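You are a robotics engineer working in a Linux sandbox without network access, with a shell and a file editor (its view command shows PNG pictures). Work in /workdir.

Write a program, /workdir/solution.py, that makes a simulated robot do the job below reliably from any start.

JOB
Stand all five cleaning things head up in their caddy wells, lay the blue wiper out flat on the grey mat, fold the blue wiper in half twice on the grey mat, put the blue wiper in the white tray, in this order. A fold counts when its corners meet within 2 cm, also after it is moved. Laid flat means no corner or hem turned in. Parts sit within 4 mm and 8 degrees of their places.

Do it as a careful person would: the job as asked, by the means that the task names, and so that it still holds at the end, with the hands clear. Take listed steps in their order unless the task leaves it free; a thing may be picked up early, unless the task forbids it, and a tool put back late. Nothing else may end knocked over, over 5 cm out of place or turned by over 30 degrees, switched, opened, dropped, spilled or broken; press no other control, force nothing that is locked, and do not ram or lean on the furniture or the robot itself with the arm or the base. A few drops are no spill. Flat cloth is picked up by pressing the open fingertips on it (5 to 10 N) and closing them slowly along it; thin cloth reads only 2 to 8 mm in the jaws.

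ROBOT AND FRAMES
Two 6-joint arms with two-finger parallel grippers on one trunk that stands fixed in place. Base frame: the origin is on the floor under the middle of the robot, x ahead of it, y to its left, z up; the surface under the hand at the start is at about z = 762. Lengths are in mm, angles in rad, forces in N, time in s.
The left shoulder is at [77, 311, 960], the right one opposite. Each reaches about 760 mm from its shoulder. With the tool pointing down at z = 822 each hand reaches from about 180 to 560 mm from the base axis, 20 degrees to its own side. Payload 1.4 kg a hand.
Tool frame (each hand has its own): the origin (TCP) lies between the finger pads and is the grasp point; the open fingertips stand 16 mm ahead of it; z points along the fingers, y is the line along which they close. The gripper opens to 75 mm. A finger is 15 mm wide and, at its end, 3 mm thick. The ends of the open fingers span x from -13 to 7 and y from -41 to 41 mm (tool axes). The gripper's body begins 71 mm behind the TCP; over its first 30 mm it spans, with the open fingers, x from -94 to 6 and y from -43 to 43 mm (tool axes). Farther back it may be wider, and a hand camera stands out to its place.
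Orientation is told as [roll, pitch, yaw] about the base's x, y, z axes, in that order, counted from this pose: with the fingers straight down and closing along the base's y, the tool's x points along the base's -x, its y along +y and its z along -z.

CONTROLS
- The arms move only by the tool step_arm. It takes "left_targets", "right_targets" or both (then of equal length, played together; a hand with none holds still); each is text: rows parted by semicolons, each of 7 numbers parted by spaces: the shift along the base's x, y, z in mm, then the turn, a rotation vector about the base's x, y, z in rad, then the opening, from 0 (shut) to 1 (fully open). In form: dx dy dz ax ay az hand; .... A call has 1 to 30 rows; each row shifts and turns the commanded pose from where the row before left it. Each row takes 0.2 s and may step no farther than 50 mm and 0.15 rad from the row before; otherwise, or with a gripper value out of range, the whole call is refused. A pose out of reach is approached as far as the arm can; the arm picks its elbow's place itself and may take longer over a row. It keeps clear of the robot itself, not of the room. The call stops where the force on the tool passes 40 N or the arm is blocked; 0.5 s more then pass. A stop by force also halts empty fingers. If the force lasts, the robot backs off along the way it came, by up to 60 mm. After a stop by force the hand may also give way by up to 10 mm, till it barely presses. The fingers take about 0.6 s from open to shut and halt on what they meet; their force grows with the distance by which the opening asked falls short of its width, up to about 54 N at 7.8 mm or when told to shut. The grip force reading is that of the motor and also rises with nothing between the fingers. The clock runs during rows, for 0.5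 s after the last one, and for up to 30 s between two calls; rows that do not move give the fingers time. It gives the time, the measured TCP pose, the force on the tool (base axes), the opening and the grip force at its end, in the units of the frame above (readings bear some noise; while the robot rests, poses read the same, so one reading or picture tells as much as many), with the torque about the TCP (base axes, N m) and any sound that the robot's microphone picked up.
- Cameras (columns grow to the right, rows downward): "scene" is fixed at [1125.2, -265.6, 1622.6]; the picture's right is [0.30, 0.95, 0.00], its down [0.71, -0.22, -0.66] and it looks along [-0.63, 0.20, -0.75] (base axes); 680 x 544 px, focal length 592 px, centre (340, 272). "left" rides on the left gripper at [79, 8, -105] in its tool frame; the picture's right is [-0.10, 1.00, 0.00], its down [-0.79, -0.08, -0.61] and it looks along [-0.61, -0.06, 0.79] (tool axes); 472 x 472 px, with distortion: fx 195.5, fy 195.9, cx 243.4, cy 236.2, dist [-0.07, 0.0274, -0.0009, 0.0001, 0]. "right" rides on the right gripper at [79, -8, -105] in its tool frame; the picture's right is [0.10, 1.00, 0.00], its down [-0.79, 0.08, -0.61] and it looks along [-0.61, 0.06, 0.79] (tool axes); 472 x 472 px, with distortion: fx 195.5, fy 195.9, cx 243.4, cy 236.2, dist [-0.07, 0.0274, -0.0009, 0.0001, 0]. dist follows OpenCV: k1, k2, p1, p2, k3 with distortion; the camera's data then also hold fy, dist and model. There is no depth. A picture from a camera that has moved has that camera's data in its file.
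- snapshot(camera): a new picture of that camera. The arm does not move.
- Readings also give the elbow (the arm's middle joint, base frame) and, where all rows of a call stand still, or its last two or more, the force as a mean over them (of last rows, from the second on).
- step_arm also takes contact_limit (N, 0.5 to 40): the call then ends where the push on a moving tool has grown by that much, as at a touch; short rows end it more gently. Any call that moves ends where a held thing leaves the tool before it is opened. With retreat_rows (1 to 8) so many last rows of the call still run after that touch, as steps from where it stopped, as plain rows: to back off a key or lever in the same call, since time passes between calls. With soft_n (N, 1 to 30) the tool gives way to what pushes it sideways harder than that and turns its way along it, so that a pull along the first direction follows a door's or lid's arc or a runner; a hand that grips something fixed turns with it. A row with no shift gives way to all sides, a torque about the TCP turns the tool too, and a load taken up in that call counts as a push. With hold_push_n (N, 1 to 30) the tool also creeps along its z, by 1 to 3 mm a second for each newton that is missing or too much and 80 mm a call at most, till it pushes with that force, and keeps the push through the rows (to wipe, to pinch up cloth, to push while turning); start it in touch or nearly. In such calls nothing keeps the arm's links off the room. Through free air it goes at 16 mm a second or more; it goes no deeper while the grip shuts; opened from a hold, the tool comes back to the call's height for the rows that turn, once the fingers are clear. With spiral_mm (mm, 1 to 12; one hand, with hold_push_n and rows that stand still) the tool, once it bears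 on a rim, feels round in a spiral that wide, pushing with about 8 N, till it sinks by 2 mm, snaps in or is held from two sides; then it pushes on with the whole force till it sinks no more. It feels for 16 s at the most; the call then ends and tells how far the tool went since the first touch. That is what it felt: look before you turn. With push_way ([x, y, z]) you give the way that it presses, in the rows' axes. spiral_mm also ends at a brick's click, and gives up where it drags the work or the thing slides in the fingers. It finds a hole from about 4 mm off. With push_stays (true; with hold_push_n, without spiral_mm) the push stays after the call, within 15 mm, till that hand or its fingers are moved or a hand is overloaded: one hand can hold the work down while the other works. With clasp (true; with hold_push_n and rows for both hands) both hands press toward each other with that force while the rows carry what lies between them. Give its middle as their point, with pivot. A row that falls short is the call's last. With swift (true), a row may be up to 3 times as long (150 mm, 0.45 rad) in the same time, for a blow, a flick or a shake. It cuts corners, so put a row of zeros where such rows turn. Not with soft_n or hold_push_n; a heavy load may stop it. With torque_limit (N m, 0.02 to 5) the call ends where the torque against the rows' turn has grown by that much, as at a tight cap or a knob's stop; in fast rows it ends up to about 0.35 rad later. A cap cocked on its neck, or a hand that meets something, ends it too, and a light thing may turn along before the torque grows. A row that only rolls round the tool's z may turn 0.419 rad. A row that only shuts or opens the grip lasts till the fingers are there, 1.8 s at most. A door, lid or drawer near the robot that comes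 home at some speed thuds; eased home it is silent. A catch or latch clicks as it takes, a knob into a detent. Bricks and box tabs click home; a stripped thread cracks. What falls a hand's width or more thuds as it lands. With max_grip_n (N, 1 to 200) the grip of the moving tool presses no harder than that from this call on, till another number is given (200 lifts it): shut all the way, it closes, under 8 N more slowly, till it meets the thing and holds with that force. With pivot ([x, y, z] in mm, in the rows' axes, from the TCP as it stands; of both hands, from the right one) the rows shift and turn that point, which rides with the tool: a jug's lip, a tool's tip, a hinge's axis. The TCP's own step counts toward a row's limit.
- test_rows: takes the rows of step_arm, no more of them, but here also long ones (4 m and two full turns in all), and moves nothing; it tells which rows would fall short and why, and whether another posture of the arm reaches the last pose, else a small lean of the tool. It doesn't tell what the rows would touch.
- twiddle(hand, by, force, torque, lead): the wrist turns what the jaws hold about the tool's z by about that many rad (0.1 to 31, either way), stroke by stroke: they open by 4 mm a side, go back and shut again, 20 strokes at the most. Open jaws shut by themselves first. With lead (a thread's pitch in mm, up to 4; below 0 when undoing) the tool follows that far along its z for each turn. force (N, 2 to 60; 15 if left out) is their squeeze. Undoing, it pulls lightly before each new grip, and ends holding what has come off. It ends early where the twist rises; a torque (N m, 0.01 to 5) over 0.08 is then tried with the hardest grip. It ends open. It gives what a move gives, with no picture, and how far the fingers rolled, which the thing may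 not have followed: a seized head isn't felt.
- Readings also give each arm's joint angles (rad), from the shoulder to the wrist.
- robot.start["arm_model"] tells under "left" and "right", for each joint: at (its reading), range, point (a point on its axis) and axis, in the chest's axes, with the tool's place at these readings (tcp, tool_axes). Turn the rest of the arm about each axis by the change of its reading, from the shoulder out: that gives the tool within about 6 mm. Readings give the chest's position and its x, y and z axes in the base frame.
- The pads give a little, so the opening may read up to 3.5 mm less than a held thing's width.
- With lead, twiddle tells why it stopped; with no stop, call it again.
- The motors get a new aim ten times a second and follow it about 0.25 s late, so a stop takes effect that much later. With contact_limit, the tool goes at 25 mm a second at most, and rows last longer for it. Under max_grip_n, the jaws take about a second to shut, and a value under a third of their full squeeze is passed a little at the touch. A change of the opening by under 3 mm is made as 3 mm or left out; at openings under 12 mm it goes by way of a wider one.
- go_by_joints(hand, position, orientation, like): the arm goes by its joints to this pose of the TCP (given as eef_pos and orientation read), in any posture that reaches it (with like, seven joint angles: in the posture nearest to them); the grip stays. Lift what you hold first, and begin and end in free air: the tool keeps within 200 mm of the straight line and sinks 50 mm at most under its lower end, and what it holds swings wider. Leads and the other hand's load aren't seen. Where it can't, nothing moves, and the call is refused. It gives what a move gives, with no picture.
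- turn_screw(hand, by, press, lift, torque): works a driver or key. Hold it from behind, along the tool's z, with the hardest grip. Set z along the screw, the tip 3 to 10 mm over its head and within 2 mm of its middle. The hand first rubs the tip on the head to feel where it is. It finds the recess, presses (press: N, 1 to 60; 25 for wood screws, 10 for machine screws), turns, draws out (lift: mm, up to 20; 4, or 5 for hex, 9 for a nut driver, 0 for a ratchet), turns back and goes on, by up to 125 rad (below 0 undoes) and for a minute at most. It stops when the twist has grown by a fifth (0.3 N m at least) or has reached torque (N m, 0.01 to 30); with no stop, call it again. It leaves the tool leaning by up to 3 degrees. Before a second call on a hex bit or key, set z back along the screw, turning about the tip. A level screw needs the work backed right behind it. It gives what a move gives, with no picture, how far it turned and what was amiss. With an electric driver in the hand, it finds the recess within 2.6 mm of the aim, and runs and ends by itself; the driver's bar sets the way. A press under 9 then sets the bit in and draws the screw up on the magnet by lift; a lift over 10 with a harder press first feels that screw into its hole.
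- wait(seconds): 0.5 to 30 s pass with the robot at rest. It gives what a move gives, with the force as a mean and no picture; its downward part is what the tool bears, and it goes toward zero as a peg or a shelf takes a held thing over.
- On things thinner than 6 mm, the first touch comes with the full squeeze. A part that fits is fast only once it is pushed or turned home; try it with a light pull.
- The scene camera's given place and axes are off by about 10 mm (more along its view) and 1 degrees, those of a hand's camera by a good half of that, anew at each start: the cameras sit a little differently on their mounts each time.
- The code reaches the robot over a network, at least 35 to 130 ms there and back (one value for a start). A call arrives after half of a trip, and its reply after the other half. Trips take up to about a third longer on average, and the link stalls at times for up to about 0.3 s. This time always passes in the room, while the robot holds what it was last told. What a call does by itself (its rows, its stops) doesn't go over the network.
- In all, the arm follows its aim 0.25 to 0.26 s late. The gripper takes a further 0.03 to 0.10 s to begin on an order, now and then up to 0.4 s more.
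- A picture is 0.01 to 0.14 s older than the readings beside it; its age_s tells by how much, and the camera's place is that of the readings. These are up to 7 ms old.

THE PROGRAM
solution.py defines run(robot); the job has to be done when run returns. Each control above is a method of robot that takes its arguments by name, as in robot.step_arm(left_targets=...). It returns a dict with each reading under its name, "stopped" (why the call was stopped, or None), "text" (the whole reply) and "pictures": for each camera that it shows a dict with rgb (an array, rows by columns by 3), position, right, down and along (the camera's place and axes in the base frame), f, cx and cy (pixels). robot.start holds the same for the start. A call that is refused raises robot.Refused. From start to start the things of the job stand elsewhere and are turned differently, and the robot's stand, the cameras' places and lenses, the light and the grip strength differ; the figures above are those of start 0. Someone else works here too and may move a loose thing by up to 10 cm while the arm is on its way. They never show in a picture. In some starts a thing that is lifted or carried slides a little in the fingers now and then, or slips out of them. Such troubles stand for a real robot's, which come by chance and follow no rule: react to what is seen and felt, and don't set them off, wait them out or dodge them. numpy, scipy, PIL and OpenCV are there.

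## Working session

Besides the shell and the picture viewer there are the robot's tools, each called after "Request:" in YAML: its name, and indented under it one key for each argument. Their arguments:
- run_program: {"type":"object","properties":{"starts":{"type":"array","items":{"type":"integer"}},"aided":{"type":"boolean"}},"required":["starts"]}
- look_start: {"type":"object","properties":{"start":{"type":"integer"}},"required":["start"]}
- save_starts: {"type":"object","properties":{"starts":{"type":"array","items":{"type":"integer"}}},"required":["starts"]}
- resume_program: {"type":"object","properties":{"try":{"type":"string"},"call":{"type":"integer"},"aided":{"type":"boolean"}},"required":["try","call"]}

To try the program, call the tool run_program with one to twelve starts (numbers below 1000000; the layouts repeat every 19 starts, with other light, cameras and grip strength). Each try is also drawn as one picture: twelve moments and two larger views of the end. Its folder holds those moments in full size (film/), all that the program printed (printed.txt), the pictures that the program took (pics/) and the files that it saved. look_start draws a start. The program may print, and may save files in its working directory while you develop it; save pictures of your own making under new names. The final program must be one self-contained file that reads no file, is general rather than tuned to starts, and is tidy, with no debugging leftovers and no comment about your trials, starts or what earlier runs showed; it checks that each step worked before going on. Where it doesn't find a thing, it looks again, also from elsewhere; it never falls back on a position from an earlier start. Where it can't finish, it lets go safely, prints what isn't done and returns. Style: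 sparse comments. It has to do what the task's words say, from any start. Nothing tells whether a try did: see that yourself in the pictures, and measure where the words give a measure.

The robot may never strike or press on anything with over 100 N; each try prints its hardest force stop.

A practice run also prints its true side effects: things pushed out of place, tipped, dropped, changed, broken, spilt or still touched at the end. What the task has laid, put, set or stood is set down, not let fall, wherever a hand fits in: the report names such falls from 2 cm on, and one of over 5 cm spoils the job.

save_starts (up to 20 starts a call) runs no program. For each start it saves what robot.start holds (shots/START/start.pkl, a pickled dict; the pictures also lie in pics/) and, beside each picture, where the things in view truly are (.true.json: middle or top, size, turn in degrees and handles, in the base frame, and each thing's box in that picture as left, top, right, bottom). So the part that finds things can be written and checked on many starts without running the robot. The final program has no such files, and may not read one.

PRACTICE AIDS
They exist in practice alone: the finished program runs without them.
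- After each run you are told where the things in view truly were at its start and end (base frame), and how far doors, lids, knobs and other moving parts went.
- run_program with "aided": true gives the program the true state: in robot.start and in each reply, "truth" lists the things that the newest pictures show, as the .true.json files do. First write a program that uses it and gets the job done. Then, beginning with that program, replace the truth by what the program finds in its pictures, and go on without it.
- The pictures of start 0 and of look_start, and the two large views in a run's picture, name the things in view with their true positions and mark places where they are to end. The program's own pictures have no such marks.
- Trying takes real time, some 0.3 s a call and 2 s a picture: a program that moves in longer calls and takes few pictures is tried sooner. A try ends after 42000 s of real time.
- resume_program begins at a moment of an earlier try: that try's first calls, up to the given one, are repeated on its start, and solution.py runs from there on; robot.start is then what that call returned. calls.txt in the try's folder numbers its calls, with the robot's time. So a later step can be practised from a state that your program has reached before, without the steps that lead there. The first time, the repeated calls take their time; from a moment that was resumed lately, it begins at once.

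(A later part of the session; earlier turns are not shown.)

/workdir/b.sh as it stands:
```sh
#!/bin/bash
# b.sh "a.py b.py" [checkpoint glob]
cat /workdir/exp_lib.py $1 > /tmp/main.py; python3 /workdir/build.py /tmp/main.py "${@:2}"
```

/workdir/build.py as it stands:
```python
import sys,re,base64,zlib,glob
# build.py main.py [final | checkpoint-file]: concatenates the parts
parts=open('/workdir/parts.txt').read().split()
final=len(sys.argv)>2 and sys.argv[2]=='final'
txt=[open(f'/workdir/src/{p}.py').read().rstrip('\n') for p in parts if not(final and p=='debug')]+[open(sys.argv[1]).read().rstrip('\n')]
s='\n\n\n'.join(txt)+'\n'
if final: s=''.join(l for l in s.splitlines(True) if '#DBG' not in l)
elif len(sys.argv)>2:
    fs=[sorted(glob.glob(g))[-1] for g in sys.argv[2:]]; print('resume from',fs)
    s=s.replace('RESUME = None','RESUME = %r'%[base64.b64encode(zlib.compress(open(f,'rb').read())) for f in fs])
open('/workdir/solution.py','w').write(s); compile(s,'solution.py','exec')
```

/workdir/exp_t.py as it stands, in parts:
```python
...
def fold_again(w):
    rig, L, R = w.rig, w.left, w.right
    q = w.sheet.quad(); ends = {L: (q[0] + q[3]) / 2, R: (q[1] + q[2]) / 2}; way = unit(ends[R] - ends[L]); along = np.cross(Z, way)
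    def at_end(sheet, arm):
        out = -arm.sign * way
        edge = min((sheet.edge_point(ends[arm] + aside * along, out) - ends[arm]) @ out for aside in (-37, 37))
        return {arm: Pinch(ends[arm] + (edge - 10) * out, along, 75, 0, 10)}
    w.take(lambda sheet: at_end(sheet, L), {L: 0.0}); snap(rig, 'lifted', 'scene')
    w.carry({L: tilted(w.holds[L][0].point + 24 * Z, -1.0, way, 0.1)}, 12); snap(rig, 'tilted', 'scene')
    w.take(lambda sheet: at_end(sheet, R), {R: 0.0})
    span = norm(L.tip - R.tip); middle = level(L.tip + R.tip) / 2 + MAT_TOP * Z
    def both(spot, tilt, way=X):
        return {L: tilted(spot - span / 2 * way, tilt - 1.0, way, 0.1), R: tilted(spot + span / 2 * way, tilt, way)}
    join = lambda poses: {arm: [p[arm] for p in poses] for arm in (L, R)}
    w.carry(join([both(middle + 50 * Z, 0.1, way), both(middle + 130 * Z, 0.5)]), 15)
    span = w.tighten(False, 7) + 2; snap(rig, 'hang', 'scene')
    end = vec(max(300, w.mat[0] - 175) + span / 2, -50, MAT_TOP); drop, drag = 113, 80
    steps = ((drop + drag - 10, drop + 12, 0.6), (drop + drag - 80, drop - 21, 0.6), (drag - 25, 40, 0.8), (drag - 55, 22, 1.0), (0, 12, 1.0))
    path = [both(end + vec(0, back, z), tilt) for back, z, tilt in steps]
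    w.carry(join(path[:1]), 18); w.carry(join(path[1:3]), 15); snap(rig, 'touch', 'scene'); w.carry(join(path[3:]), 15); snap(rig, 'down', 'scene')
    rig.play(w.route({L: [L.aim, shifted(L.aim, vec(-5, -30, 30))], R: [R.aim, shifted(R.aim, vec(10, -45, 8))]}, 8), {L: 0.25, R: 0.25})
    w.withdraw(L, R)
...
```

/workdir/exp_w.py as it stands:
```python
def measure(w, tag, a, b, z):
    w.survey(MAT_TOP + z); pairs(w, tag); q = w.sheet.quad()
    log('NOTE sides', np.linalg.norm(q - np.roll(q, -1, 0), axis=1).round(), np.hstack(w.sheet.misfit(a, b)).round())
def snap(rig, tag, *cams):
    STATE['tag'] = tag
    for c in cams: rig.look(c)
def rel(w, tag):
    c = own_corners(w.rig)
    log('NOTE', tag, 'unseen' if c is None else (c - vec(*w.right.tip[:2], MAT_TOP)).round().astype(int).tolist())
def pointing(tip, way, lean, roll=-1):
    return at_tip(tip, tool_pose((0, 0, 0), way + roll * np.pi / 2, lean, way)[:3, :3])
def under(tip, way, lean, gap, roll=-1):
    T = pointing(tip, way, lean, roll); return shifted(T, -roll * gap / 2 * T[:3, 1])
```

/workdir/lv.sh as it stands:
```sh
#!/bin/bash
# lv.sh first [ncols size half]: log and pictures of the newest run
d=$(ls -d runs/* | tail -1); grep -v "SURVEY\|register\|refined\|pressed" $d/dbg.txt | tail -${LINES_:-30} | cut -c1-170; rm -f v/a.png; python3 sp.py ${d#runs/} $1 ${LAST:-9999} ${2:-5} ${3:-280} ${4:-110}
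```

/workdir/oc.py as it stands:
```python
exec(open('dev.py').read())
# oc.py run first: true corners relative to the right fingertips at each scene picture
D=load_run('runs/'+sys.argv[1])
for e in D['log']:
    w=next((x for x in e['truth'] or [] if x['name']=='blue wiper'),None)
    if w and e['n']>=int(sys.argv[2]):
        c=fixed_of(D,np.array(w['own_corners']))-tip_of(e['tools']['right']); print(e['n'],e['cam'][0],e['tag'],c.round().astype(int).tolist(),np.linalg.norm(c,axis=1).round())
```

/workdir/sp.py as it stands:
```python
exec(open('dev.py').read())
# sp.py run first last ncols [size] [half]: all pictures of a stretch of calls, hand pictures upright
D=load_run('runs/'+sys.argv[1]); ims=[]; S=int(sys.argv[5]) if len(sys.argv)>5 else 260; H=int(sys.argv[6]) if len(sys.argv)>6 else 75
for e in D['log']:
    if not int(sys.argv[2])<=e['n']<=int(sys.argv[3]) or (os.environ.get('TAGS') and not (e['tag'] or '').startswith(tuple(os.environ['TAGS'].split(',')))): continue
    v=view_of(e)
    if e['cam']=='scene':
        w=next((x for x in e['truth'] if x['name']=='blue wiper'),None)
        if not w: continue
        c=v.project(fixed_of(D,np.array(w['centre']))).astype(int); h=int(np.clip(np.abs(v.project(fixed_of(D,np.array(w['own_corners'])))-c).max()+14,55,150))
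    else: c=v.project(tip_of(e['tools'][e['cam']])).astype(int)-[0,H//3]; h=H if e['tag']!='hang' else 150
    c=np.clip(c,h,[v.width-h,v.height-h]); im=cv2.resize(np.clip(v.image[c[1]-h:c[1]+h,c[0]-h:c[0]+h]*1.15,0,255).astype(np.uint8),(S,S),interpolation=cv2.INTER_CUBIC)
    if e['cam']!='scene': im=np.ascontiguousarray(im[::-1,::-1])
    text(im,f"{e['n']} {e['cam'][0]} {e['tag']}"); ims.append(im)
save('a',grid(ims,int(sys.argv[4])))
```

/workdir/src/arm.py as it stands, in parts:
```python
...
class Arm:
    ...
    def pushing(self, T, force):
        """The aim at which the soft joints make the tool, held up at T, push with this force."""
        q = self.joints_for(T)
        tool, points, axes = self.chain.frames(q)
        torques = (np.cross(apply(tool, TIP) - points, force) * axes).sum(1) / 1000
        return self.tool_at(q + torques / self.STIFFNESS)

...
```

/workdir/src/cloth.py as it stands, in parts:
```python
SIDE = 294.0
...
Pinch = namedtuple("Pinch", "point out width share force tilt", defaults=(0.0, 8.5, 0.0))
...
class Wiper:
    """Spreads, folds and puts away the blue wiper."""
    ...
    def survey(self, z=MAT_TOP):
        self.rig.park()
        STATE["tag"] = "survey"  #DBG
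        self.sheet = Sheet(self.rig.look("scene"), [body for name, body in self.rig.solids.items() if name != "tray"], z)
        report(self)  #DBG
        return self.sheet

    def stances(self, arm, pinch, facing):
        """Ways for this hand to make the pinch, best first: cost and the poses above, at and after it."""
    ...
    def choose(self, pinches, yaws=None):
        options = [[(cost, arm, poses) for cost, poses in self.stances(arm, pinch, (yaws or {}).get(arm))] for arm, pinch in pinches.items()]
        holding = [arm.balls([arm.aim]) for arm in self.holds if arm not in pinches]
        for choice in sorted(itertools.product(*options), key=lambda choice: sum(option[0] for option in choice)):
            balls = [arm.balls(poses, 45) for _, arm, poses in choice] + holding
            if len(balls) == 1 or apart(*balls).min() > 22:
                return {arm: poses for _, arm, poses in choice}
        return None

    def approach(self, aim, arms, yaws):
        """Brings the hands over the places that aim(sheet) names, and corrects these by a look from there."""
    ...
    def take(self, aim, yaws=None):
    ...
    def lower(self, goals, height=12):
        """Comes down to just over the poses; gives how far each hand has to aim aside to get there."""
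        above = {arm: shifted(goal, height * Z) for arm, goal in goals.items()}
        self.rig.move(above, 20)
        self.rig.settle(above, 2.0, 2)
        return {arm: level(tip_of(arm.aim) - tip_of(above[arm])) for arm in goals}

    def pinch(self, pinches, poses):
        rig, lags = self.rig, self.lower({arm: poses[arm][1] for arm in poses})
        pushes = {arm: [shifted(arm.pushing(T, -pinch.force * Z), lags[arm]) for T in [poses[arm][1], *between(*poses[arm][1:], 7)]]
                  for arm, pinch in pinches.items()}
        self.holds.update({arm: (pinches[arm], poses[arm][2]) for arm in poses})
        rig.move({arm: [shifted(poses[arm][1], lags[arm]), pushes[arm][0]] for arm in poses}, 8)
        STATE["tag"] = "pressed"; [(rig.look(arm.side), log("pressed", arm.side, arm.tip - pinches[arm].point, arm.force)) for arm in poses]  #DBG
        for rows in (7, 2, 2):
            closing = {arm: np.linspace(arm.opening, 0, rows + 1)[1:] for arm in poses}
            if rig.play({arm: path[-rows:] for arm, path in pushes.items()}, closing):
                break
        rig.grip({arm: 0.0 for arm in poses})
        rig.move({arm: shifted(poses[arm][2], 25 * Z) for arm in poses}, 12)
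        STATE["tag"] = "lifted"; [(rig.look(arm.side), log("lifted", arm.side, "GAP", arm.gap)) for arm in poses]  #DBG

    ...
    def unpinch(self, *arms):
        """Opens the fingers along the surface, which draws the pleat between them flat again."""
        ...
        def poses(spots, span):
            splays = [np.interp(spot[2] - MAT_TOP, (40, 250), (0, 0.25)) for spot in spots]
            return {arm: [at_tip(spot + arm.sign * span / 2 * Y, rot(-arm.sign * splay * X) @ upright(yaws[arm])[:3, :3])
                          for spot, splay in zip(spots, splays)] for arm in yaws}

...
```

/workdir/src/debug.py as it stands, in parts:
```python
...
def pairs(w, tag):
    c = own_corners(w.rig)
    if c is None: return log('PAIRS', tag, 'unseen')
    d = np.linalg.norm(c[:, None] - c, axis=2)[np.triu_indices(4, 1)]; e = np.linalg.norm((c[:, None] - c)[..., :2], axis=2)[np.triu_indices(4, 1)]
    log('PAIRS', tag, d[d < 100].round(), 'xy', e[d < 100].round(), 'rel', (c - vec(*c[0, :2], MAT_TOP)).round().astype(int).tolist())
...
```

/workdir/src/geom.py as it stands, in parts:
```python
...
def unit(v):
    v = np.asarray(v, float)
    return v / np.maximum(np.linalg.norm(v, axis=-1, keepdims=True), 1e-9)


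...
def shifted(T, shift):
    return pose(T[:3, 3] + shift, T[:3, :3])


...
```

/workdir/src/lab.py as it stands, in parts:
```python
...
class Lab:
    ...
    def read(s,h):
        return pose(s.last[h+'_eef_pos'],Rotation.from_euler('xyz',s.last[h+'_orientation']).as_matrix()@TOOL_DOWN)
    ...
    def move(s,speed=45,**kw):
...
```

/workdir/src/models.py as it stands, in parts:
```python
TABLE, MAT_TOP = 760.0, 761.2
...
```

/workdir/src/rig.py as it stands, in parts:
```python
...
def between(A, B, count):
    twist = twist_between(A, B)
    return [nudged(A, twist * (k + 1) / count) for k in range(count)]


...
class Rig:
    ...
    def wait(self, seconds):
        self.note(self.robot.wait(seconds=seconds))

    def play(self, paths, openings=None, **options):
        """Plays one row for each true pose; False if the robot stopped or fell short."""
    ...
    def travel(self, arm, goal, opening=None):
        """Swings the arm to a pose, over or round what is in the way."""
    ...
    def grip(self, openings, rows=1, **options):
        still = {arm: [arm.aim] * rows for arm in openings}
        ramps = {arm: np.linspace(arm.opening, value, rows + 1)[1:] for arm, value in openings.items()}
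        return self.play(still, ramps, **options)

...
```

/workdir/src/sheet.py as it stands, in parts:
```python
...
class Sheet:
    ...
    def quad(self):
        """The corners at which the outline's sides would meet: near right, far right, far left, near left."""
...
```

```bash
cd /workdir && ./lv.sh 161 4 300; python3 oc.py 067_start7 162
```

```text
[261 #160] PAIRS half [4. 7.] xy [4. 6.] rel [[0, 0, 3], [1, -4, 3], [9, -288, 3], [3, -290, 0]]
[280 #169] lifted left GAP 3.6
[292 #174] TROUBLE the hands can't get at the blue wiper r reach 0.27 0/18 j3 beam 161 room 97 tray apart 24
162 l hover [[192, 627, -232], [193, 623, -232], [201, 339, -232], [195, 337, -235]] [695. 692. 457. 455.]
165 l pressed [[192, 627, -232], [193, 623, -232], [201, 339, -232], [195, 337, -235]] [695. 692. 457. 455.]
169 l lifted [[168, 619, -231], [169, 615, -231], [173, 350, -231], [169, 348, -233]] [681. 678. 453. 451.]
170 s lifted [[168, 619, -231], [169, 615, -231], [173, 350, -231], [169, 348, -233]] [681. 678. 453. 451.]
172 s tilted [[163, 615, -231], [165, 611, -231], [175, 354, -232], [170, 353, -233]] [676. 673. 458. 455.]
174 r hover [[-25, 135, -64], [-23, 131, -64], [-13, -125, -65], [-18, -126, -66]] [152. 148. 142. 144.]
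```

View /workdir/v/a.png

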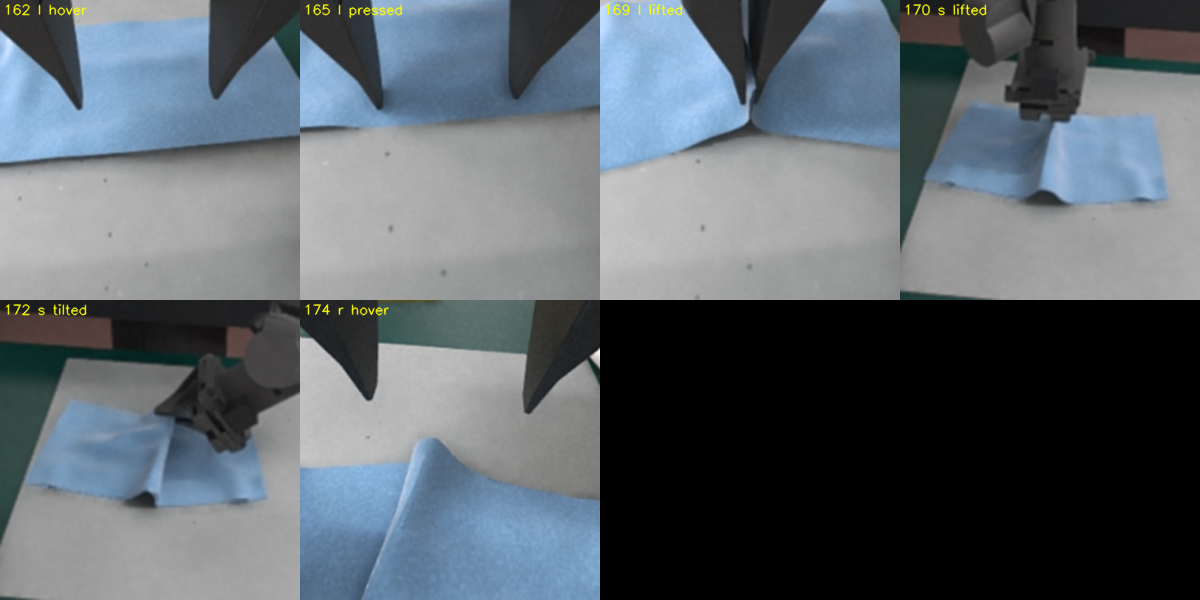

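```bash
cd /workdir && sed -i 's/apart(\*balls).min() > 22/apart(*balls).min() > 15/' src/cloth.py && python3 - <<'E'
s=open('/workdir/exp_t.py').read()
s=s.replace("along, 75, 0, 10)","along, 75 if arm is L else 60, 0, 10)").replace("24 * Z, -1.0, way, 0.1","24 * Z, -1.1, way, 0.1").replace("tilt - 1.0","tilt - 1.05")
open('/workdir/exp_t.py','w').write(s)
E
./b.sh "exp_w.py exp_t.py" runs/057_start7/cp_0159_half.pkl
```

```text
resume from ['runs/057_start7/cp_0159_half.pkl']
```

Request:
resume_program:
  try: "057_start7"
  call: 159
  aided: true

```text
start 7: the program ran to its end; ended at 328 s after 39 calls; force stops 0; side effects: none; picture: runs/068_start7/film.png
truly, at the start (base frame, mm): cleaning caddy middle [527.0, 471.0, 778.0], turned -147.0 degrees; alcohol dispenser middle [405.0, 338.0, 806.0], turned -57.0 degrees; swab tube middle [371.0, 465.0, 803.0], turned -90.0 degrees; flux pen middle [244.0, 432.0, 777.0], turned 0.0 degrees; board brush middle [288.0, 425.0, 776.0], turned -3.0 degrees; cleaning gel bottle middle [229.0, 342.0, 804.0], turned -93.0 degrees; blue wiper middle [313.0, -239.0, 779.0], its own corners [[264.0, -199.0, 761.0], [279.0, -318.0, 770.0], [318.0, -296.0, 789.0], [380.0, -165.0, 761.0]], 27% lying open; grey mat top [405.0, 100.0, 762.0], turned -90.0 degrees; wiper tray top [618.0, -209.0, 764.0], turned -77.0 degrees; white tray middle [618.0, -209.0, 772.0], turned -77.0 degrees
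truly, at the end (base frame, mm): cleaning caddy middle [527.0, 471.0, 778.0], turned -147.0 degrees; alcohol dispenser middle [405.0, 338.0, 806.0], turned -57.0 degrees; swab tube middle [371.0, 465.0, 803.0], turned -90.0 degrees; flux pen middle [244.0, 432.0, 777.0], turned 0.0 degrees; board brush middle [288.0, 425.0, 776.0], turned -3.0 degrees; cleaning gel bottle middle [229.0, 342.0, 804.0], turned -93.0 degrees; blue wiper middle [372.0, -15.0, 765.0], its own corners [[453.0, 49.0, 766.0], [452.0, 42.0, 766.0], [443.0, 46.0, 763.0], [431.0, 58.0, 763.0]], 27% lying open; grey mat top [405.0, 100.0, 762.0], turned -90.0 degrees; wiper tray top [618.0, -209.0, 764.0], turned -77.0 degrees
```

```bash
cd /workdir && ./lv.sh 170 4 300; python3 oc.py 068_start7 174
```

```text
[261 #160] PAIRS half [4. 7.] xy [4. 6.] rel [[0, 0, 3], [1, -4, 3], [9, -288, 3], [3, -290, 0]]
[281 #170] lifted left GAP 4.0
[305 #185] lifted right GAP 3.2
[309 #187] span 114 [ 3.8 -2.1  0.2] [-5.  -1.8 -1.1]
[327 #198] PAIRS quarter [ 7. 11. 24. 10. 27. 17.] xy [ 7. 10. 24. 10. 26. 17.] rel [[0, 0, 5], [-1, -7, 5], [-10, -3, 2], [-22, 9, 2]]
[327 #198] NOTE sides [140. 154. 160. 150.] [13.  4.  1.  7. 10.  7.]
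174 s tilted [[161, 614, -231], [163, 610, -231], [176, 357, -232], [171, 355, -233]] [675. 672. 460. 457.]
176 r hover [[-24, 137, -64], [-22, 133, -64], [-9, -120, -65], [-14, -122, -66]] [153. 149. 136. 139.]
181 r pressed [[-12, 134, 2], [-10, 130, 2], [4, -122, 1], [-1, -124, 0]] [134. 130. 122. 124.]
185 r lifted [[13, 103, -17], [14, 101, -17], [27, -96, -18], [19, -103, -19]] [105. 103. 101. 106.]
188 s hang [[28, 29, -98], [31, 27, -87], [21, 8, -103], [13, 7, -113]] [106.  96. 106. 114.]
191 s touch [[29, 96, -38], [27, 91, -37], [21, 85, -40], [9, 97, -40]] [107. 102.  96. 105.]
193 s down [[31, 104, -10], [30, 98, -10], [21, 103, -12], [10, 115, -12]] [109. 103. 106. 116.]
198 s survey [[175, 498, -230], [174, 491, -230], [165, 495, -233], [153, 507, -233]] [575. 569. 571. 578.]
```

View /workdir/v/a.png

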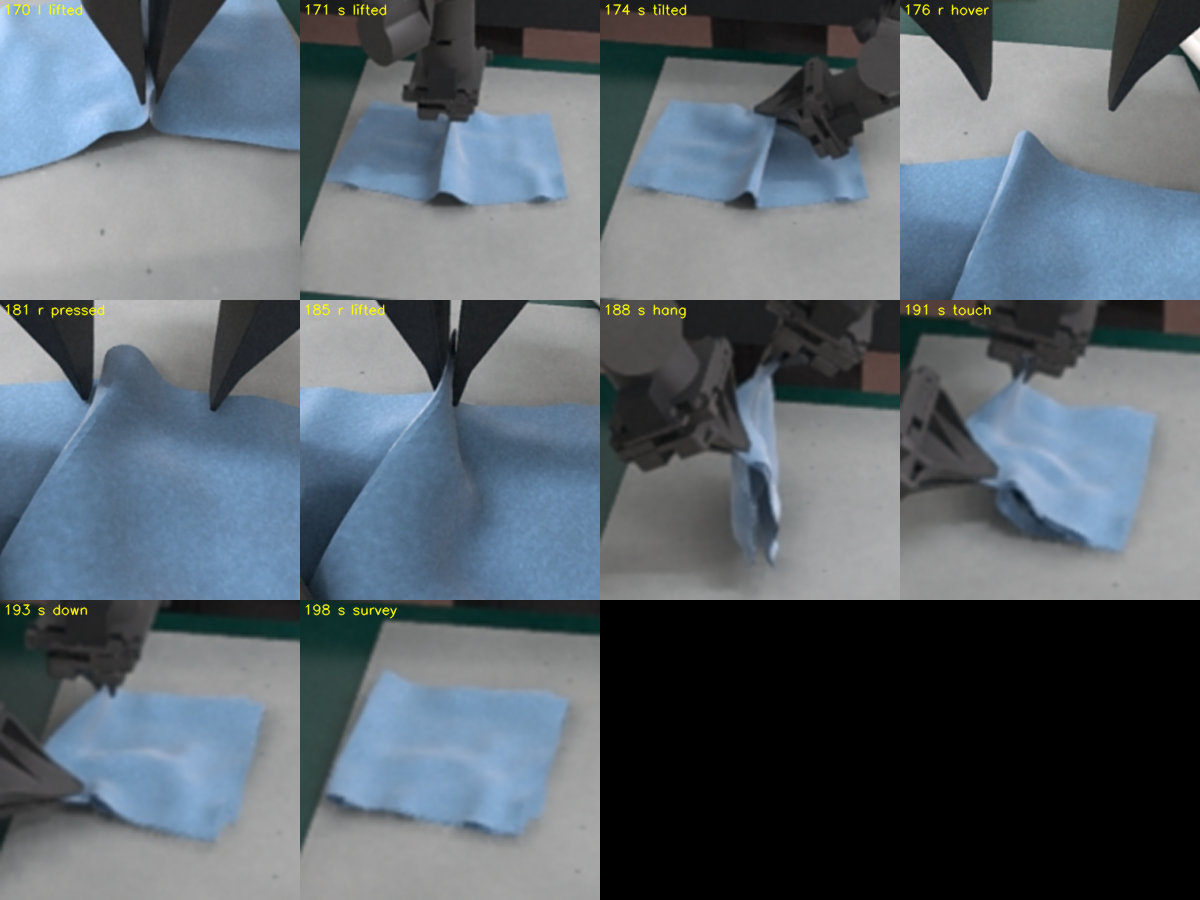

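```bash
cd /workdir && python3 - <<'E'
s=open('/workdir/exp_t.py').read()
s=s.replace("along, 75 if arm is L else 60, 0, 10)","along, 46 if arm is L else 66, 0, 10)")
s+='''    q = w.sheet.quad(); way = unit(q[1] - q[0]); inward = np.cross(Z, way); R = w.right
    for share in (0.1, 0.5, 0.9):
        pinch = Pinch(q[0] + share * (q[1] - q[0]) + 27 * inward, inward, 22, 0, 8); poses = w.choose({R: pinch}, {R: 0.0})[R]
        rig.travel(R, poses[0], 22 / 75); rig.move({R: [shifted(poses[1], 30 * Z + 12 * inward), shifted(poses[1], 10 * Z), R.pushing(poses[1], -8 * Z)]}, 8); snap(rig, 'pat', 'right')
        rig.move({R: poses[0]}, 15); snap(rig, 'patted', 'right')
    measure(w, 'patted', SIDE / 2, SIDE / 2, 4)
'''
open('/workdir/exp_t.py','w').write(s)
E
./b.sh "exp_w.py exp_t.py" runs/057_start7/cp_0159_half.pkl
```

```text
resume from ['runs/057_start7/cp_0159_half.pkl']
```

Request:
resume_program:
  try: "057_start7"
  call: 159
  aided: true

```text
start 7: the program ran to its end; ended at 357 s after 56 calls; force stops 0; side effects: none; picture: runs/069_start7/film.png
truly, at the start (base frame, mm): cleaning caddy middle [527.0, 471.0, 778.0], turned -147.0 degrees; alcohol dispenser middle [405.0, 338.0, 806.0], turned -57.0 degrees; swab tube middle [371.0, 465.0, 803.0], turned -90.0 degrees; flux pen middle [244.0, 432.0, 777.0], turned 0.0 degrees; board brush middle [288.0, 425.0, 776.0], turned -3.0 degrees; cleaning gel bottle middle [229.0, 342.0, 804.0], turned -93.0 degrees; blue wiper middle [313.0, -239.0, 779.0], its own corners [[264.0, -199.0, 761.0], [279.0, -318.0, 770.0], [318.0, -296.0, 789.0], [380.0, -165.0, 761.0]], 27% lying open; grey mat top [405.0, 100.0, 762.0], turned -90.0 degrees; wiper tray top [618.0, -209.0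, 764.0], turned -77.0 degrees; white tray middle [618.0, -209.0, 772.0], turned -77.0 degrees
truly, at the end (base frame, mm): cleaning caddy middle [527.0, 471.0, 778.0], turned -147.0 degrees; alcohol dispenser middle [405.0, 338.0, 806.0], turned -57.0 degrees; swab tube middle [371.0, 465.0, 803.0], turned -90.0 degrees; flux pen middle [244.0, 432.0, 777.0], turned 0.0 degrees; board brush middle [288.0, 425.0, 776.0], turned -3.0 degrees; cleaning gel bottle middle [229.0, 342.0, 804.0], turned -93.0 degrees; blue wiper middle [371.0, -12.0, 765.0], its own corners [[445.0, 57.0, 767.0], [444.0, 52.0, 767.0], [455.0, 35.0, 763.0], [439.0, 58.0, 763.0]], 26% lying open; grey mat top [405.0, 100.0, 762.0], turned -90.0 degrees; wiper tray top [618.0, -209.0, 764.0], turned -77.0 degrees
```

```bash
cd /workdir && ./lv.sh 168 6 240; python3 oc.py 069_start7 174
```

```text
[261 #160] PAIRS half [4. 7.] xy [4. 6.] rel [[0, 0, 3], [1, -4, 3], [9, -288, 3], [3, -290, 0]]
[278 #169] lifted left GAP 2.2
[300 #181] stopped stopped in row 6 (right hand): the held thing left the tool; the commanded pose is now the measured one []
[308 #185] lifted right GAP 4.0
[313 #187] span 114 [ 1.6 -1.4  0.5] [-2.3 -0.8 -0.6]
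[331 #198] PAIRS quarter [ 4. 27.  8. 23.  9. 29.] xy [ 4. 27.  7. 23.  8. 29.] rel [[0, 0, 5], [0, -4, 6], [9, -25, 2], [-7, -1, 2]]
[331 #198] NOTE sides [137. 155. 174. 147.] [27.  4.  1.  7. 14. 16.]
[357 #215] PAIRS patted [ 5. 24.  7. 21.  9. 28.] xy [ 5. 24.  6. 20.  8. 28.] rel [[0, 0, 6], [-1, -5, 6], [10, -22, 2], [-6, 1, 2]]
[357 #215] NOTE sides [135. 157. 179. 151.] [32.  3.  0.  7. 16. 12.]
175 r hover [[-16, 142, -62], [-15, 138, -62], [-4, -134, -63], [-8, -136, -65]] [156. 152. 148. 151.]
180 r pressed [[-6, 142, 2], [-5, 138, 2], [6, -134, 1], [2, -136, -1]] [142. 138. 134. 136.]
185 r lifted [[15, 117, -13], [15, 114, -13], [32, -98, -14], [22, -110, -15]] [119. 116. 104. 113.]
188 s hang [[24, 29, -113], [24, 31, -106], [26, 17, -99], [21, 12, -116]] [119. 113. 103. 118.]
191 s touch [[28, 109, -37], [26, 107, -36], [36, 80, -37], [20, 103, -37]] [118. 116.  95. 111.]
193 s down [[27, 119, -9], [26, 115, -8], [35, 95, -11], [19, 118, -11]] [123. 118. 102. 120.]
198 s survey [[171, 511, -228], [171, 507, -227], [180, 487, -231], [164, 510, -231]] [585. 581. 568. 583.]
201 r pat [[129, 117, 1], [128, 114, 2], [137, 93, -2], [122, 116, -2]] [174. 172. 166. 168.]
203 r patted [[127, 114, -53], [126, 109, -53], [137, 91, -57], [121, 113, -57]] [178. 175. 174. 175.]
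206 r pat [[72, 119, 3], [71, 114, 3], [82, 96, -1], [66, 119, -1]] [139. 134. 126. 136.]
208 r patted [[72, 117, -54], [71, 112, -54], [82, 94, -58], [66, 118, -58]] [148. 143. 138. 147.]
211 r pat [[17, 121, 3], [17, 116, 3], [28, 99, -1], [11, 122, -1]] [123. 118. 102. 123.]
213 r patted [[16, 121, -54], [15, 116, -54], [26, 99, -58], [10, 122, -58]] [133. 129. 117. 135.]
215 s survey [[167, 507, -228], [166, 502, -228], [177, 485, -232], [161, 508, -232]] [580. 576. 566. 581.]
```

View /workdir/v/a.png

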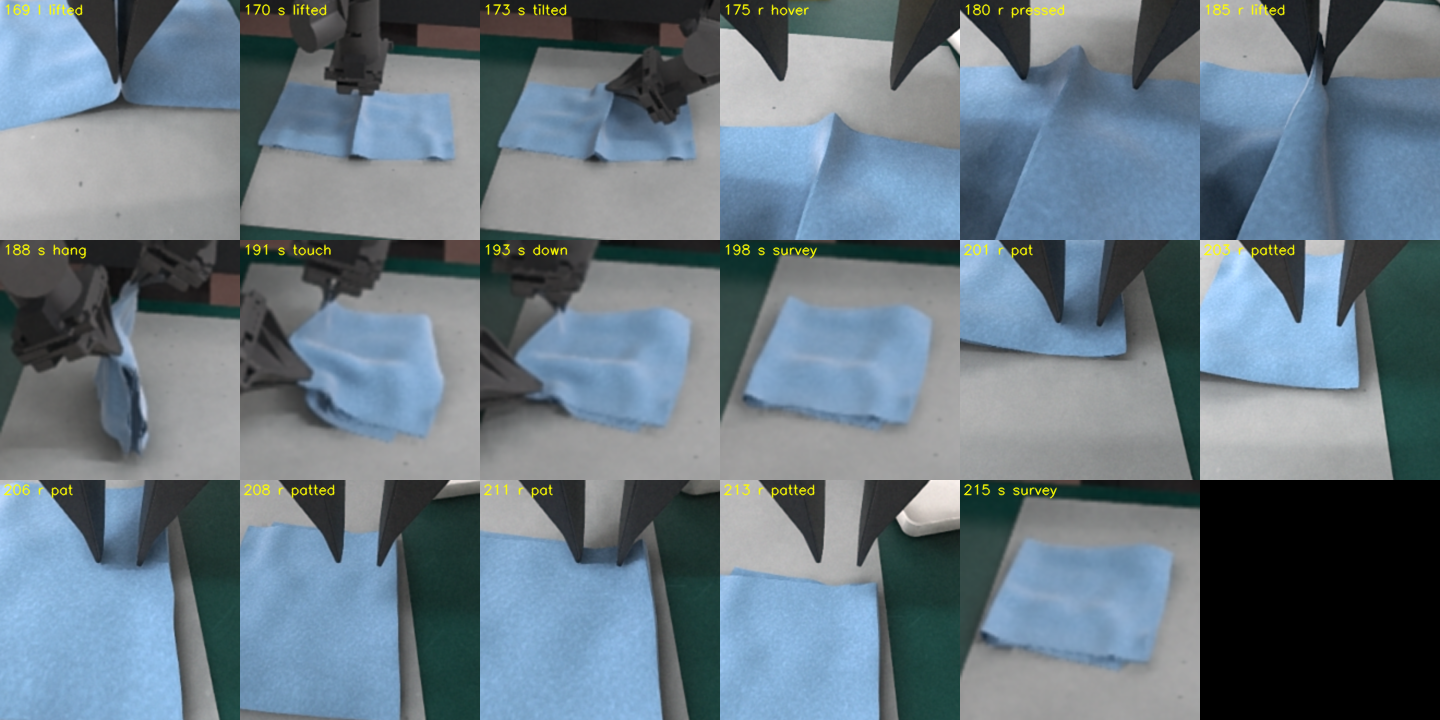

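```bash
cd /workdir && cat ed.py; python3 - <<'E'
s=open('/workdir/src/cloth.py').read()
s=s.replace("*between(*poses[arm][1:], 7)]]","*between(*poses[arm][1:], count)]]").replace("for rows in (7, 2, 2):","for rows in (count, 4, 2):")
s=s.replace("""        pushes = {arm: [shifted(arm.pushing(T, -pinch.force""","""        count = round(max(pinch.width for pinch in pinches.values()) / 4)
        pushes = {arm: [shifted(arm.pushing(T, -pinch.force""")
open('/workdir/src/cloth.py','w').write(s)
s=open('/workdir/exp_t.py').read()
s=s[:s.index("    q = w.sheet.quad(); way = unit(q[1] - q[0])")]
s=s.replace("""    w.take(lambda sheet: at_end(sheet, R), {R: 0.0})
""","""    pinches, poses = w.approach(lambda sheet: at_end(sheet, R), [R], {R: 0.0})
    for k, (width, force, deeper) in enumerate(((66, 9, 6), (66, 9, 6), (66, 12, 6), (66, 9, 6))):
        if k: w.holds[R] = (pinch._replace(width=75), poses[R][2]); w.unpinch(R); snap(rig, 'flat', 'scene')
        pinch = Pinch(pinches[R].point - deeper * way, along, width, 0, force); poses = {R: w.stances(R, pinch, 0.0)[0][1]}
        rig.grip({R: width / 75}); w.pinch({R: pinch}, poses)
""").replace("24 * Z, -1.1,","24 * Z, -1.15,").replace("tilt - 1.05","tilt - 1.1")
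open('/workdir/exp_t.py','w').write(s)
E
./b.sh "exp_w.py exp_t.py" runs/057_start7/cp_0159_half.pkl
```

```text
import re
class Ed:
    def __init__(s,f): s.f='/workdir/src/'+f; s.s=open(s.f).read()
    def sub(s,a,b):
        assert s.s.count(a)==1,(s.s.count(a),a); s.s=s.s.replace(a,b)
    def method(s,name,new):
        m=re.search(r'(    @staticmethod\n)?    def %s\(.*?(?=\n    def |\n    @|\n\n\n|\Z)'%name,s.s,re.S); assert m,name
        rest=s.s[m.end():]; s.s=s.s[:m.start()]+(new.rstrip('\n')+('' if rest.startswith('\n\n') else '\n') if new else '')+(rest if new else rest[1:])
    def save(s): open(s.f,'w').write(s.s)
resume from ['runs/057_start7/cp_0159_half.pkl']
```

Request:
resume_program:
  try: "057_start7"
  call: 159
  aided: true

```text
start 7: the program ran to its end; ended at 421 s after 74 calls; force stops 0; side effects: none; picture: runs/070_start7/film.png
truly, at the start (base frame, mm): cleaning caddy middle [527.0, 471.0, 778.0], turned -147.0 degrees; alcohol dispenser middle [405.0, 338.0, 806.0], turned -57.0 degrees; swab tube middle [371.0, 465.0, 803.0], turned -90.0 degrees; flux pen middle [244.0, 432.0, 777.0], turned 0.0 degrees; board brush middle [288.0, 425.0, 776.0], turned -3.0 degrees; cleaning gel bottle middle [229.0, 342.0, 804.0], turned -93.0 degrees; blue wiper middle [313.0, -239.0, 779.0], its own corners [[264.0, -199.0, 761.0], [279.0, -318.0, 770.0], [318.0, -296.0, 789.0], [380.0, -165.0, 761.0]], 27% lying open; grey mat top [405.0, 100.0, 762.0], turned -90.0 degrees; wiper tray top [618.0, -209.0, 764.0], turned -77.0 degrees; white tray middle [618.0, -209.0, 772.0], turned -77.0 degrees
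truly, at the end (base frame, mm): cleaning caddy middle [527.0, 471.0, 778.0], turned -147.0 degrees; alcohol dispenser middle [405.0, 338.0, 806.0], turned -57.0 degrees; swab tube middle [371.0, 465.0, 803.0], turned -90.0 degrees; flux pen middle [244.0, 432.0, 777.0], turned 0.0 degrees; board brush middle [288.0, 425.0, 776.0], turned -3.0 degrees; cleaning gel bottle middle [229.0, 342.0, 804.0], turned -93.0 degrees; blue wiper middle [376.0, 0.0, 766.0], its own corners [[441.0, 81.0, 764.0], [452.0, 60.0, 766.0], [446.0, 61.0, 763.0], [434.0, 78.0, 763.0]], 26% lying open; grey mat top [405.0, 100.0, 762.0], turned -90.0 degrees; wiper tray top [618.0, -209.0, 764.0], turned -77.0 degrees
```

```bash
cd /workdir && TAGS=lifted,flat,hang,down,survey ./lv.sh 168 6 240; python3 oc.py 070_start7 174 | grep -v "opened\|flat"
```

```text
[261 #160] PAIRS half [4. 7.] xy [4. 6.] rel [[0, 0, 3], [1, -4, 3], [9, -288, 3], [3, -290, 0]]
[280 #169] lifted left GAP 2.9
[312 #183] lifted right GAP 2.9
[349 #195] lifted right GAP 2.9
[375 #207] lifted right GAP 2.9
[397 #219] lifted right GAP 2.9
[402 #222] span 123 [ 2.5 -0.2 -0.6] [-6.9 -2.  -0.4]
[420 #233] PAIRS quarter [24. 21.  8.  7. 26. 21.] xy [24. 21.  8.  6. 25. 21.] rel [[0, 0, 3], [11, -21, 5], [5, -20, 2], [-7, -3, 2]]
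[420 #233] NOTE sides [139. 168. 178. 145.] [31.  3.  1. 10. 11. 15.]
175 r hover [[-15, 140, -61], [-14, 136, -61], [-2, -135, -62], [-6, -138, -64]] [154. 150. 149. 152.]
179 r pressed [[2, 142, 2], [3, 138, 2], [15, -134, 2], [11, -136, -1]] [142. 138. 135. 136.]
183 r lifted [[19, 108, -14], [27, 87, -16], [40, -93, -16], [31, -108, -17]] [111.  93. 103. 113.]
191 r pressed [[-6, 140, 3], [2, 122, 1], [12, -134, 2], [-1, -148, -2]] [140. 122. 134. 148.]
195 r lifted [[7, 125, -19], [10, 114, -21], [35, -104, -21], [20, -127, -22]] [126. 116. 112. 131.]
203 r pressed [[-13, 148, 3], [-9, 138, 1], [26, -116, 1], [12, -134, 0]] [149. 139. 119. 134.]
207 r lifted [[5, 132, -15], [10, 115, -17], [33, -109, -17], [22, -121, -18]] [133. 117. 115. 124.]
215 r pressed [[-1, 133, 2], [1, 121, 0], [7, -142, 0], [-7, -151, -3]] [133. 121. 142. 151.]
219 r lifted [[11, 122, -17], [12, 114, -18], [27, -111, -19], [12, -128, -20]] [123. 116. 116. 130.]
223 s hang [[19, 13, -126], [25, 17, -106], [21, 4, -115], [11, -8, -127]] [128. 110. 117. 128.]
226 s touch [[16, 120, -39], [26, 98, -38], [20, 98, -39], [6, 115, -39]] [127. 108. 107. 121.]
228 s down [[8, 137, -10], [19, 117, -7], [14, 118, -11], [1, 134, -11]] [138. 118. 119. 135.]
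233 s survey [[162, 530, -231], [174, 509, -229], [167, 510, -232], [155, 527, -232]] [600. 584. 584. 596.]
```

View /workdir/v/a.png

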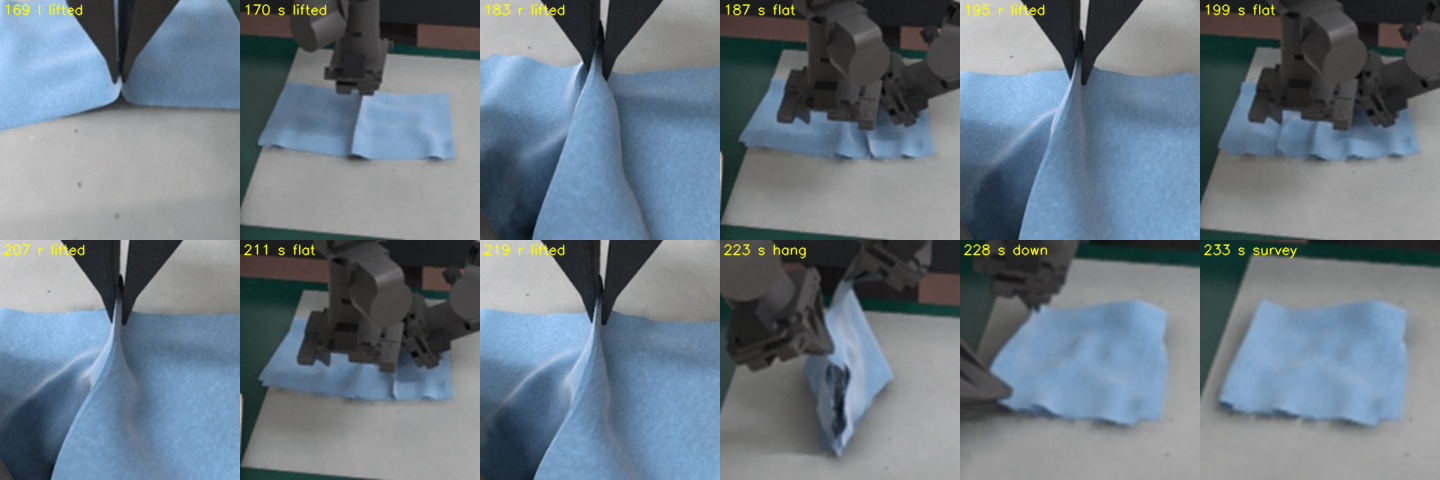

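```bash
cd /workdir && for r in 065_start7:161:172 066_start7:161:170 070_start7:176:196; do IFS=: read d a b <<< "$r"; echo $d; awk -v a=$a -v b=$b '$1+0>=a && $1+0<=b' runs/$d/calls.txt | cut -c1-110; done; head -c 600 runs/070_start7/calls.txt
```

```text
065_start7
161 266.6 s step_arm
162 267.8 s step_arm
163 270.0 s step_arm
164 273.0 s step_arm
165 273.1 s snapshot
166 275.6 s step_arm
167 276.4 s step_arm
168 278.0 s step_arm
169 278.1 s snapshot
170 278.2 s snapshot
171 292.1 s step_arm
172 292.2 s snapshot
066_start7
161 266.6 s step_arm
162 266.7 s snapshot
163 268.2 s step_arm
164 270.5 s step_arm
165 270.6 s snapshot
166 277.8 s step_arm
167 278.6 s step_arm
168 280.4 s step_arm
169 280.5 s snapshot
170 280.6 s snapshot
070_start7
176 294.2 s step_arm
177 295.4 s step_arm
178 297.5 s step_arm
179 297.6 s snapshot
180 309.2 s step_arm
181 310.0 s step_arm
182 312.4 s step_arm
183 312.4 s snapshot
184 331.1 s step_arm
185 331.2 s snapshot
186 332.7 s step_arm
187 332.8 s snapshot
188 333.9 s step_arm
189 334.9 s step_arm
190 337.1 s step_arm
191 337.2 s snapshot
192 346.2 s step_arm
193 347.0 s step_arm
194 348.8 s step_arm
195 348.9 s snapshot
196 356.8 s step_arm
1 0.2 s snapshot
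2 0.6 s snapshot
3 2.3 s step_arm
4 3.3 s step_arm
5 4.4 s wait
6 4.5 s snapshot
7 7.2 s step_arm
8 8.3 s wait
9 8.4 s snapshot
10 11.8 s step_arm
11 12.9 s wait
12 13.0 s snapshot
13 17.4 s step_arm
14 18.5 s wait
15 18.6 s snapshot
16 21.8 s step_arm
17 22.9 s wait
18 23.0 s snapshot
19 25.6 s step_arm
20 26.7 s wait
21 26.8 s snapshot
22 30.4 s step_arm
23 31.5 s wait
24 31.6 s snapshot
25 34.4 s step_arm
26 35.5 s wait
27 35.5 s snapshot
28 39.8 s step_arm
29 42.4 s step_arm
30 43.5 s wait
31 43.6 s snapshot
32 46.4 s step_arm
33 47.5 s wait
34 47.6 s snapshot
35 51.0 s st
```

```bash
cd /workdir
cat > exp_u.py <<'E'
def main(rig):
    w = Wiper(rig); R = w.right; w.survey(MAT_TOP + 2); pairs(w, 'half')
    q = w.sheet.quad(); near, far = (q[0] + q[3]) / 2, (q[1] + q[2]) / 2; way = unit(far - near)
    width, force, depth = 75, 9, 16
    pinch = Pinch(far - depth * way, np.cross(Z, way), width, 0, force); poses = w.choose({R: pinch}, {R: 0.0})
    rig.travel(R, poses[R][0], width / 75)
    lag = w.lower({R: poses[R][1]})[R]; push = shifted(R.pushing(poses[R][1], -force * Z), lag)
    rig.move({R: [shifted(poses[R][1], lag), push]}, 8)
    def show(tag): snap(rig, tag, 'right'); rel(w, '%s gap %.1f f %.1f %s' % (tag, R.gap, R.squeeze, (R.tip - pinch.point).round(1)))
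    show('p')
    for a, b in ((75, 60), (60, 45), (45, 30), (30, 30), (30, 15), (15, 0), (0, 0)):
        if a == b: rig.wait(3)
        else: rig.play({R: [shifted(push, 0.15 * Z * (k % 2)) for k in (1, 2)]}, {R: np.linspace(a, b, 3)[1:] / 75})
        show(str(b))
    rig.move({R: shifted(poses[R][1], 20 * Z)}, 12); show('lifted'); rig.wait(4); show('later')
E
./b.sh "exp_w.py exp_u.py" runs/057_start7/cp_0159_half.pkl
```

```text
resume from ['runs/057_start7/cp_0159_half.pkl']
```

Request:
resume_program:
  try: "057_start7"
  call: 159
  aided: true

```text
start 7: the program ran to its end; ended at 296 s after 23 calls; force stops 0; side effects: esd wiper is still touched; picture: runs/071_start7/film.png
truly, at the start (base frame, mm): cleaning caddy middle [527.0, 471.0, 778.0], turned -147.0 degrees; alcohol dispenser middle [405.0, 338.0, 806.0], turned -57.0 degrees; swab tube middle [371.0, 465.0, 803.0], turned -90.0 degrees; flux pen middle [244.0, 432.0, 777.0], turned 0.0 degrees; board brush middle [288.0, 425.0, 776.0], turned -3.0 degrees; cleaning gel bottle middle [229.0, 342.0, 804.0], turned -93.0 degrees; blue wiper middle [313.0, -239.0, 779.0], its own corners [[264.0, -199.0, 761.0], [279.0, -318.0, 770.0], [318.0, -296.0, 789.0], [380.0, -165.0, 761.0]], 27% lying open; grey mat top [405.0, 100.0, 762.0], turned -90.0 degrees; wiper tray top [618.0, -209.0, 764.0], turned -77.0 degrees; white tray middle [618.0, -209.0, 772.0], turned -77.0 degrees
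truly, at the end (base frame, mm): cleaning caddy middle [527.0, 471.0, 778.0], turned -147.0 degrees; alcohol dispenser middle [405.0, 338.0, 806.0], turned -57.0 degrees; swab tube middle [371.0, 465.0, 803.0], turned -90.0 degrees; flux pen middle [244.0, 432.0, 777.0], turned 0.0 degrees; board brush middle [288.0, 425.0, 776.0], turned -3.0 degrees; cleaning gel bottle middle [229.0, 342.0, 804.0], turned -93.0 degrees; blue wiper middle [411.0, 28.0, 767.0], its own corners [[493.0, 135.0, 765.0], [493.0, 131.0, 765.0], [494.0, -80.0, 764.0], [489.0, -85.0, 763.0]], 44% lying open; grey mat top [405.0, 100.0, 762.0], turned -90.0 degrees; wiper tray top [618.0, -209.0, 764.0], turned -77.0 degrees; white tray middle [618.0, -209.0, 772.0], turned -77.0 degrees
```

```bash
cd /workdir && ./lv.sh 161 5 280
```

```text
[261 #160] PAIRS half [4. 7.] xy [4. 6.] rel [[0, 0, 3], [1, -4, 3], [9, -288, 3], [3, -290, 0]]
[270 #164] NOTE p gap 74.9 f 0.1 [-0.1 -0.1  2.6] [[11, 146, 3], [12, 142, 3], [20, -142, 3], [14, -144, 0]]
[272 #166] NOTE 60 gap 58.0 f 1.2 [-0.5 -0.6  2.6] [[17, 138, 4], [18, 136, 4], [26, -133, 3], [20, -135, 2]]
[274 #168] NOTE 45 gap 43.2 f 0.8 [-2.   0.1  2.2] [[25, 128, 4], [26, 126, 4], [32, -125, 4], [27, -127, 2]]
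[280 #170] NOTE 30 gap 30.2 f 1.3 [-1.7 -1.3  2.1] [[30, 121, 4], [31, 119, 4], [36, -116, 3], [31, -118, 2]]
[284 #172] NOTE 30 gap 30.2 f 1.2 [-1.7 -1.3  2.1] [[30, 121, 4], [31, 119, 4], [36, -116, 3], [31, -118, 2]]
[285 #174] NOTE 15 gap 14.0 f 1.9 [-2.1 -0.8  2.2] [[39, 105, 4], [39, 102, 4], [43, -106, 3], [39, -108, 2]]
[286 #176] NOTE 0 gap 2.9 f 56.1 [-2.2 -1.1  2.2] [[40, 106, 4], [40, 102, 4], [44, -105, 3], [39, -107, 2]]
[290 #178] NOTE 0 gap 2.9 f 55.8 [-2.2 -1.1  2.2] [[40, 106, 4], [40, 102, 4], [44, -105, 3], [39, -107, 2]]
[292 #180] NOTE lifted gap 2.9 f 55.8 [-2.6 -0.9 13.9] [[41, 105, 4], [41, 101, 4], [44, -110, 3], [39, -115, 2]]
[296 #182] NOTE later gap 2.9 f 56.2 [-1.4 -2.4 14.2] [[39, 107, 4], [39, 103, 4], [43, -108, 3], [38, -113, 2]]
```

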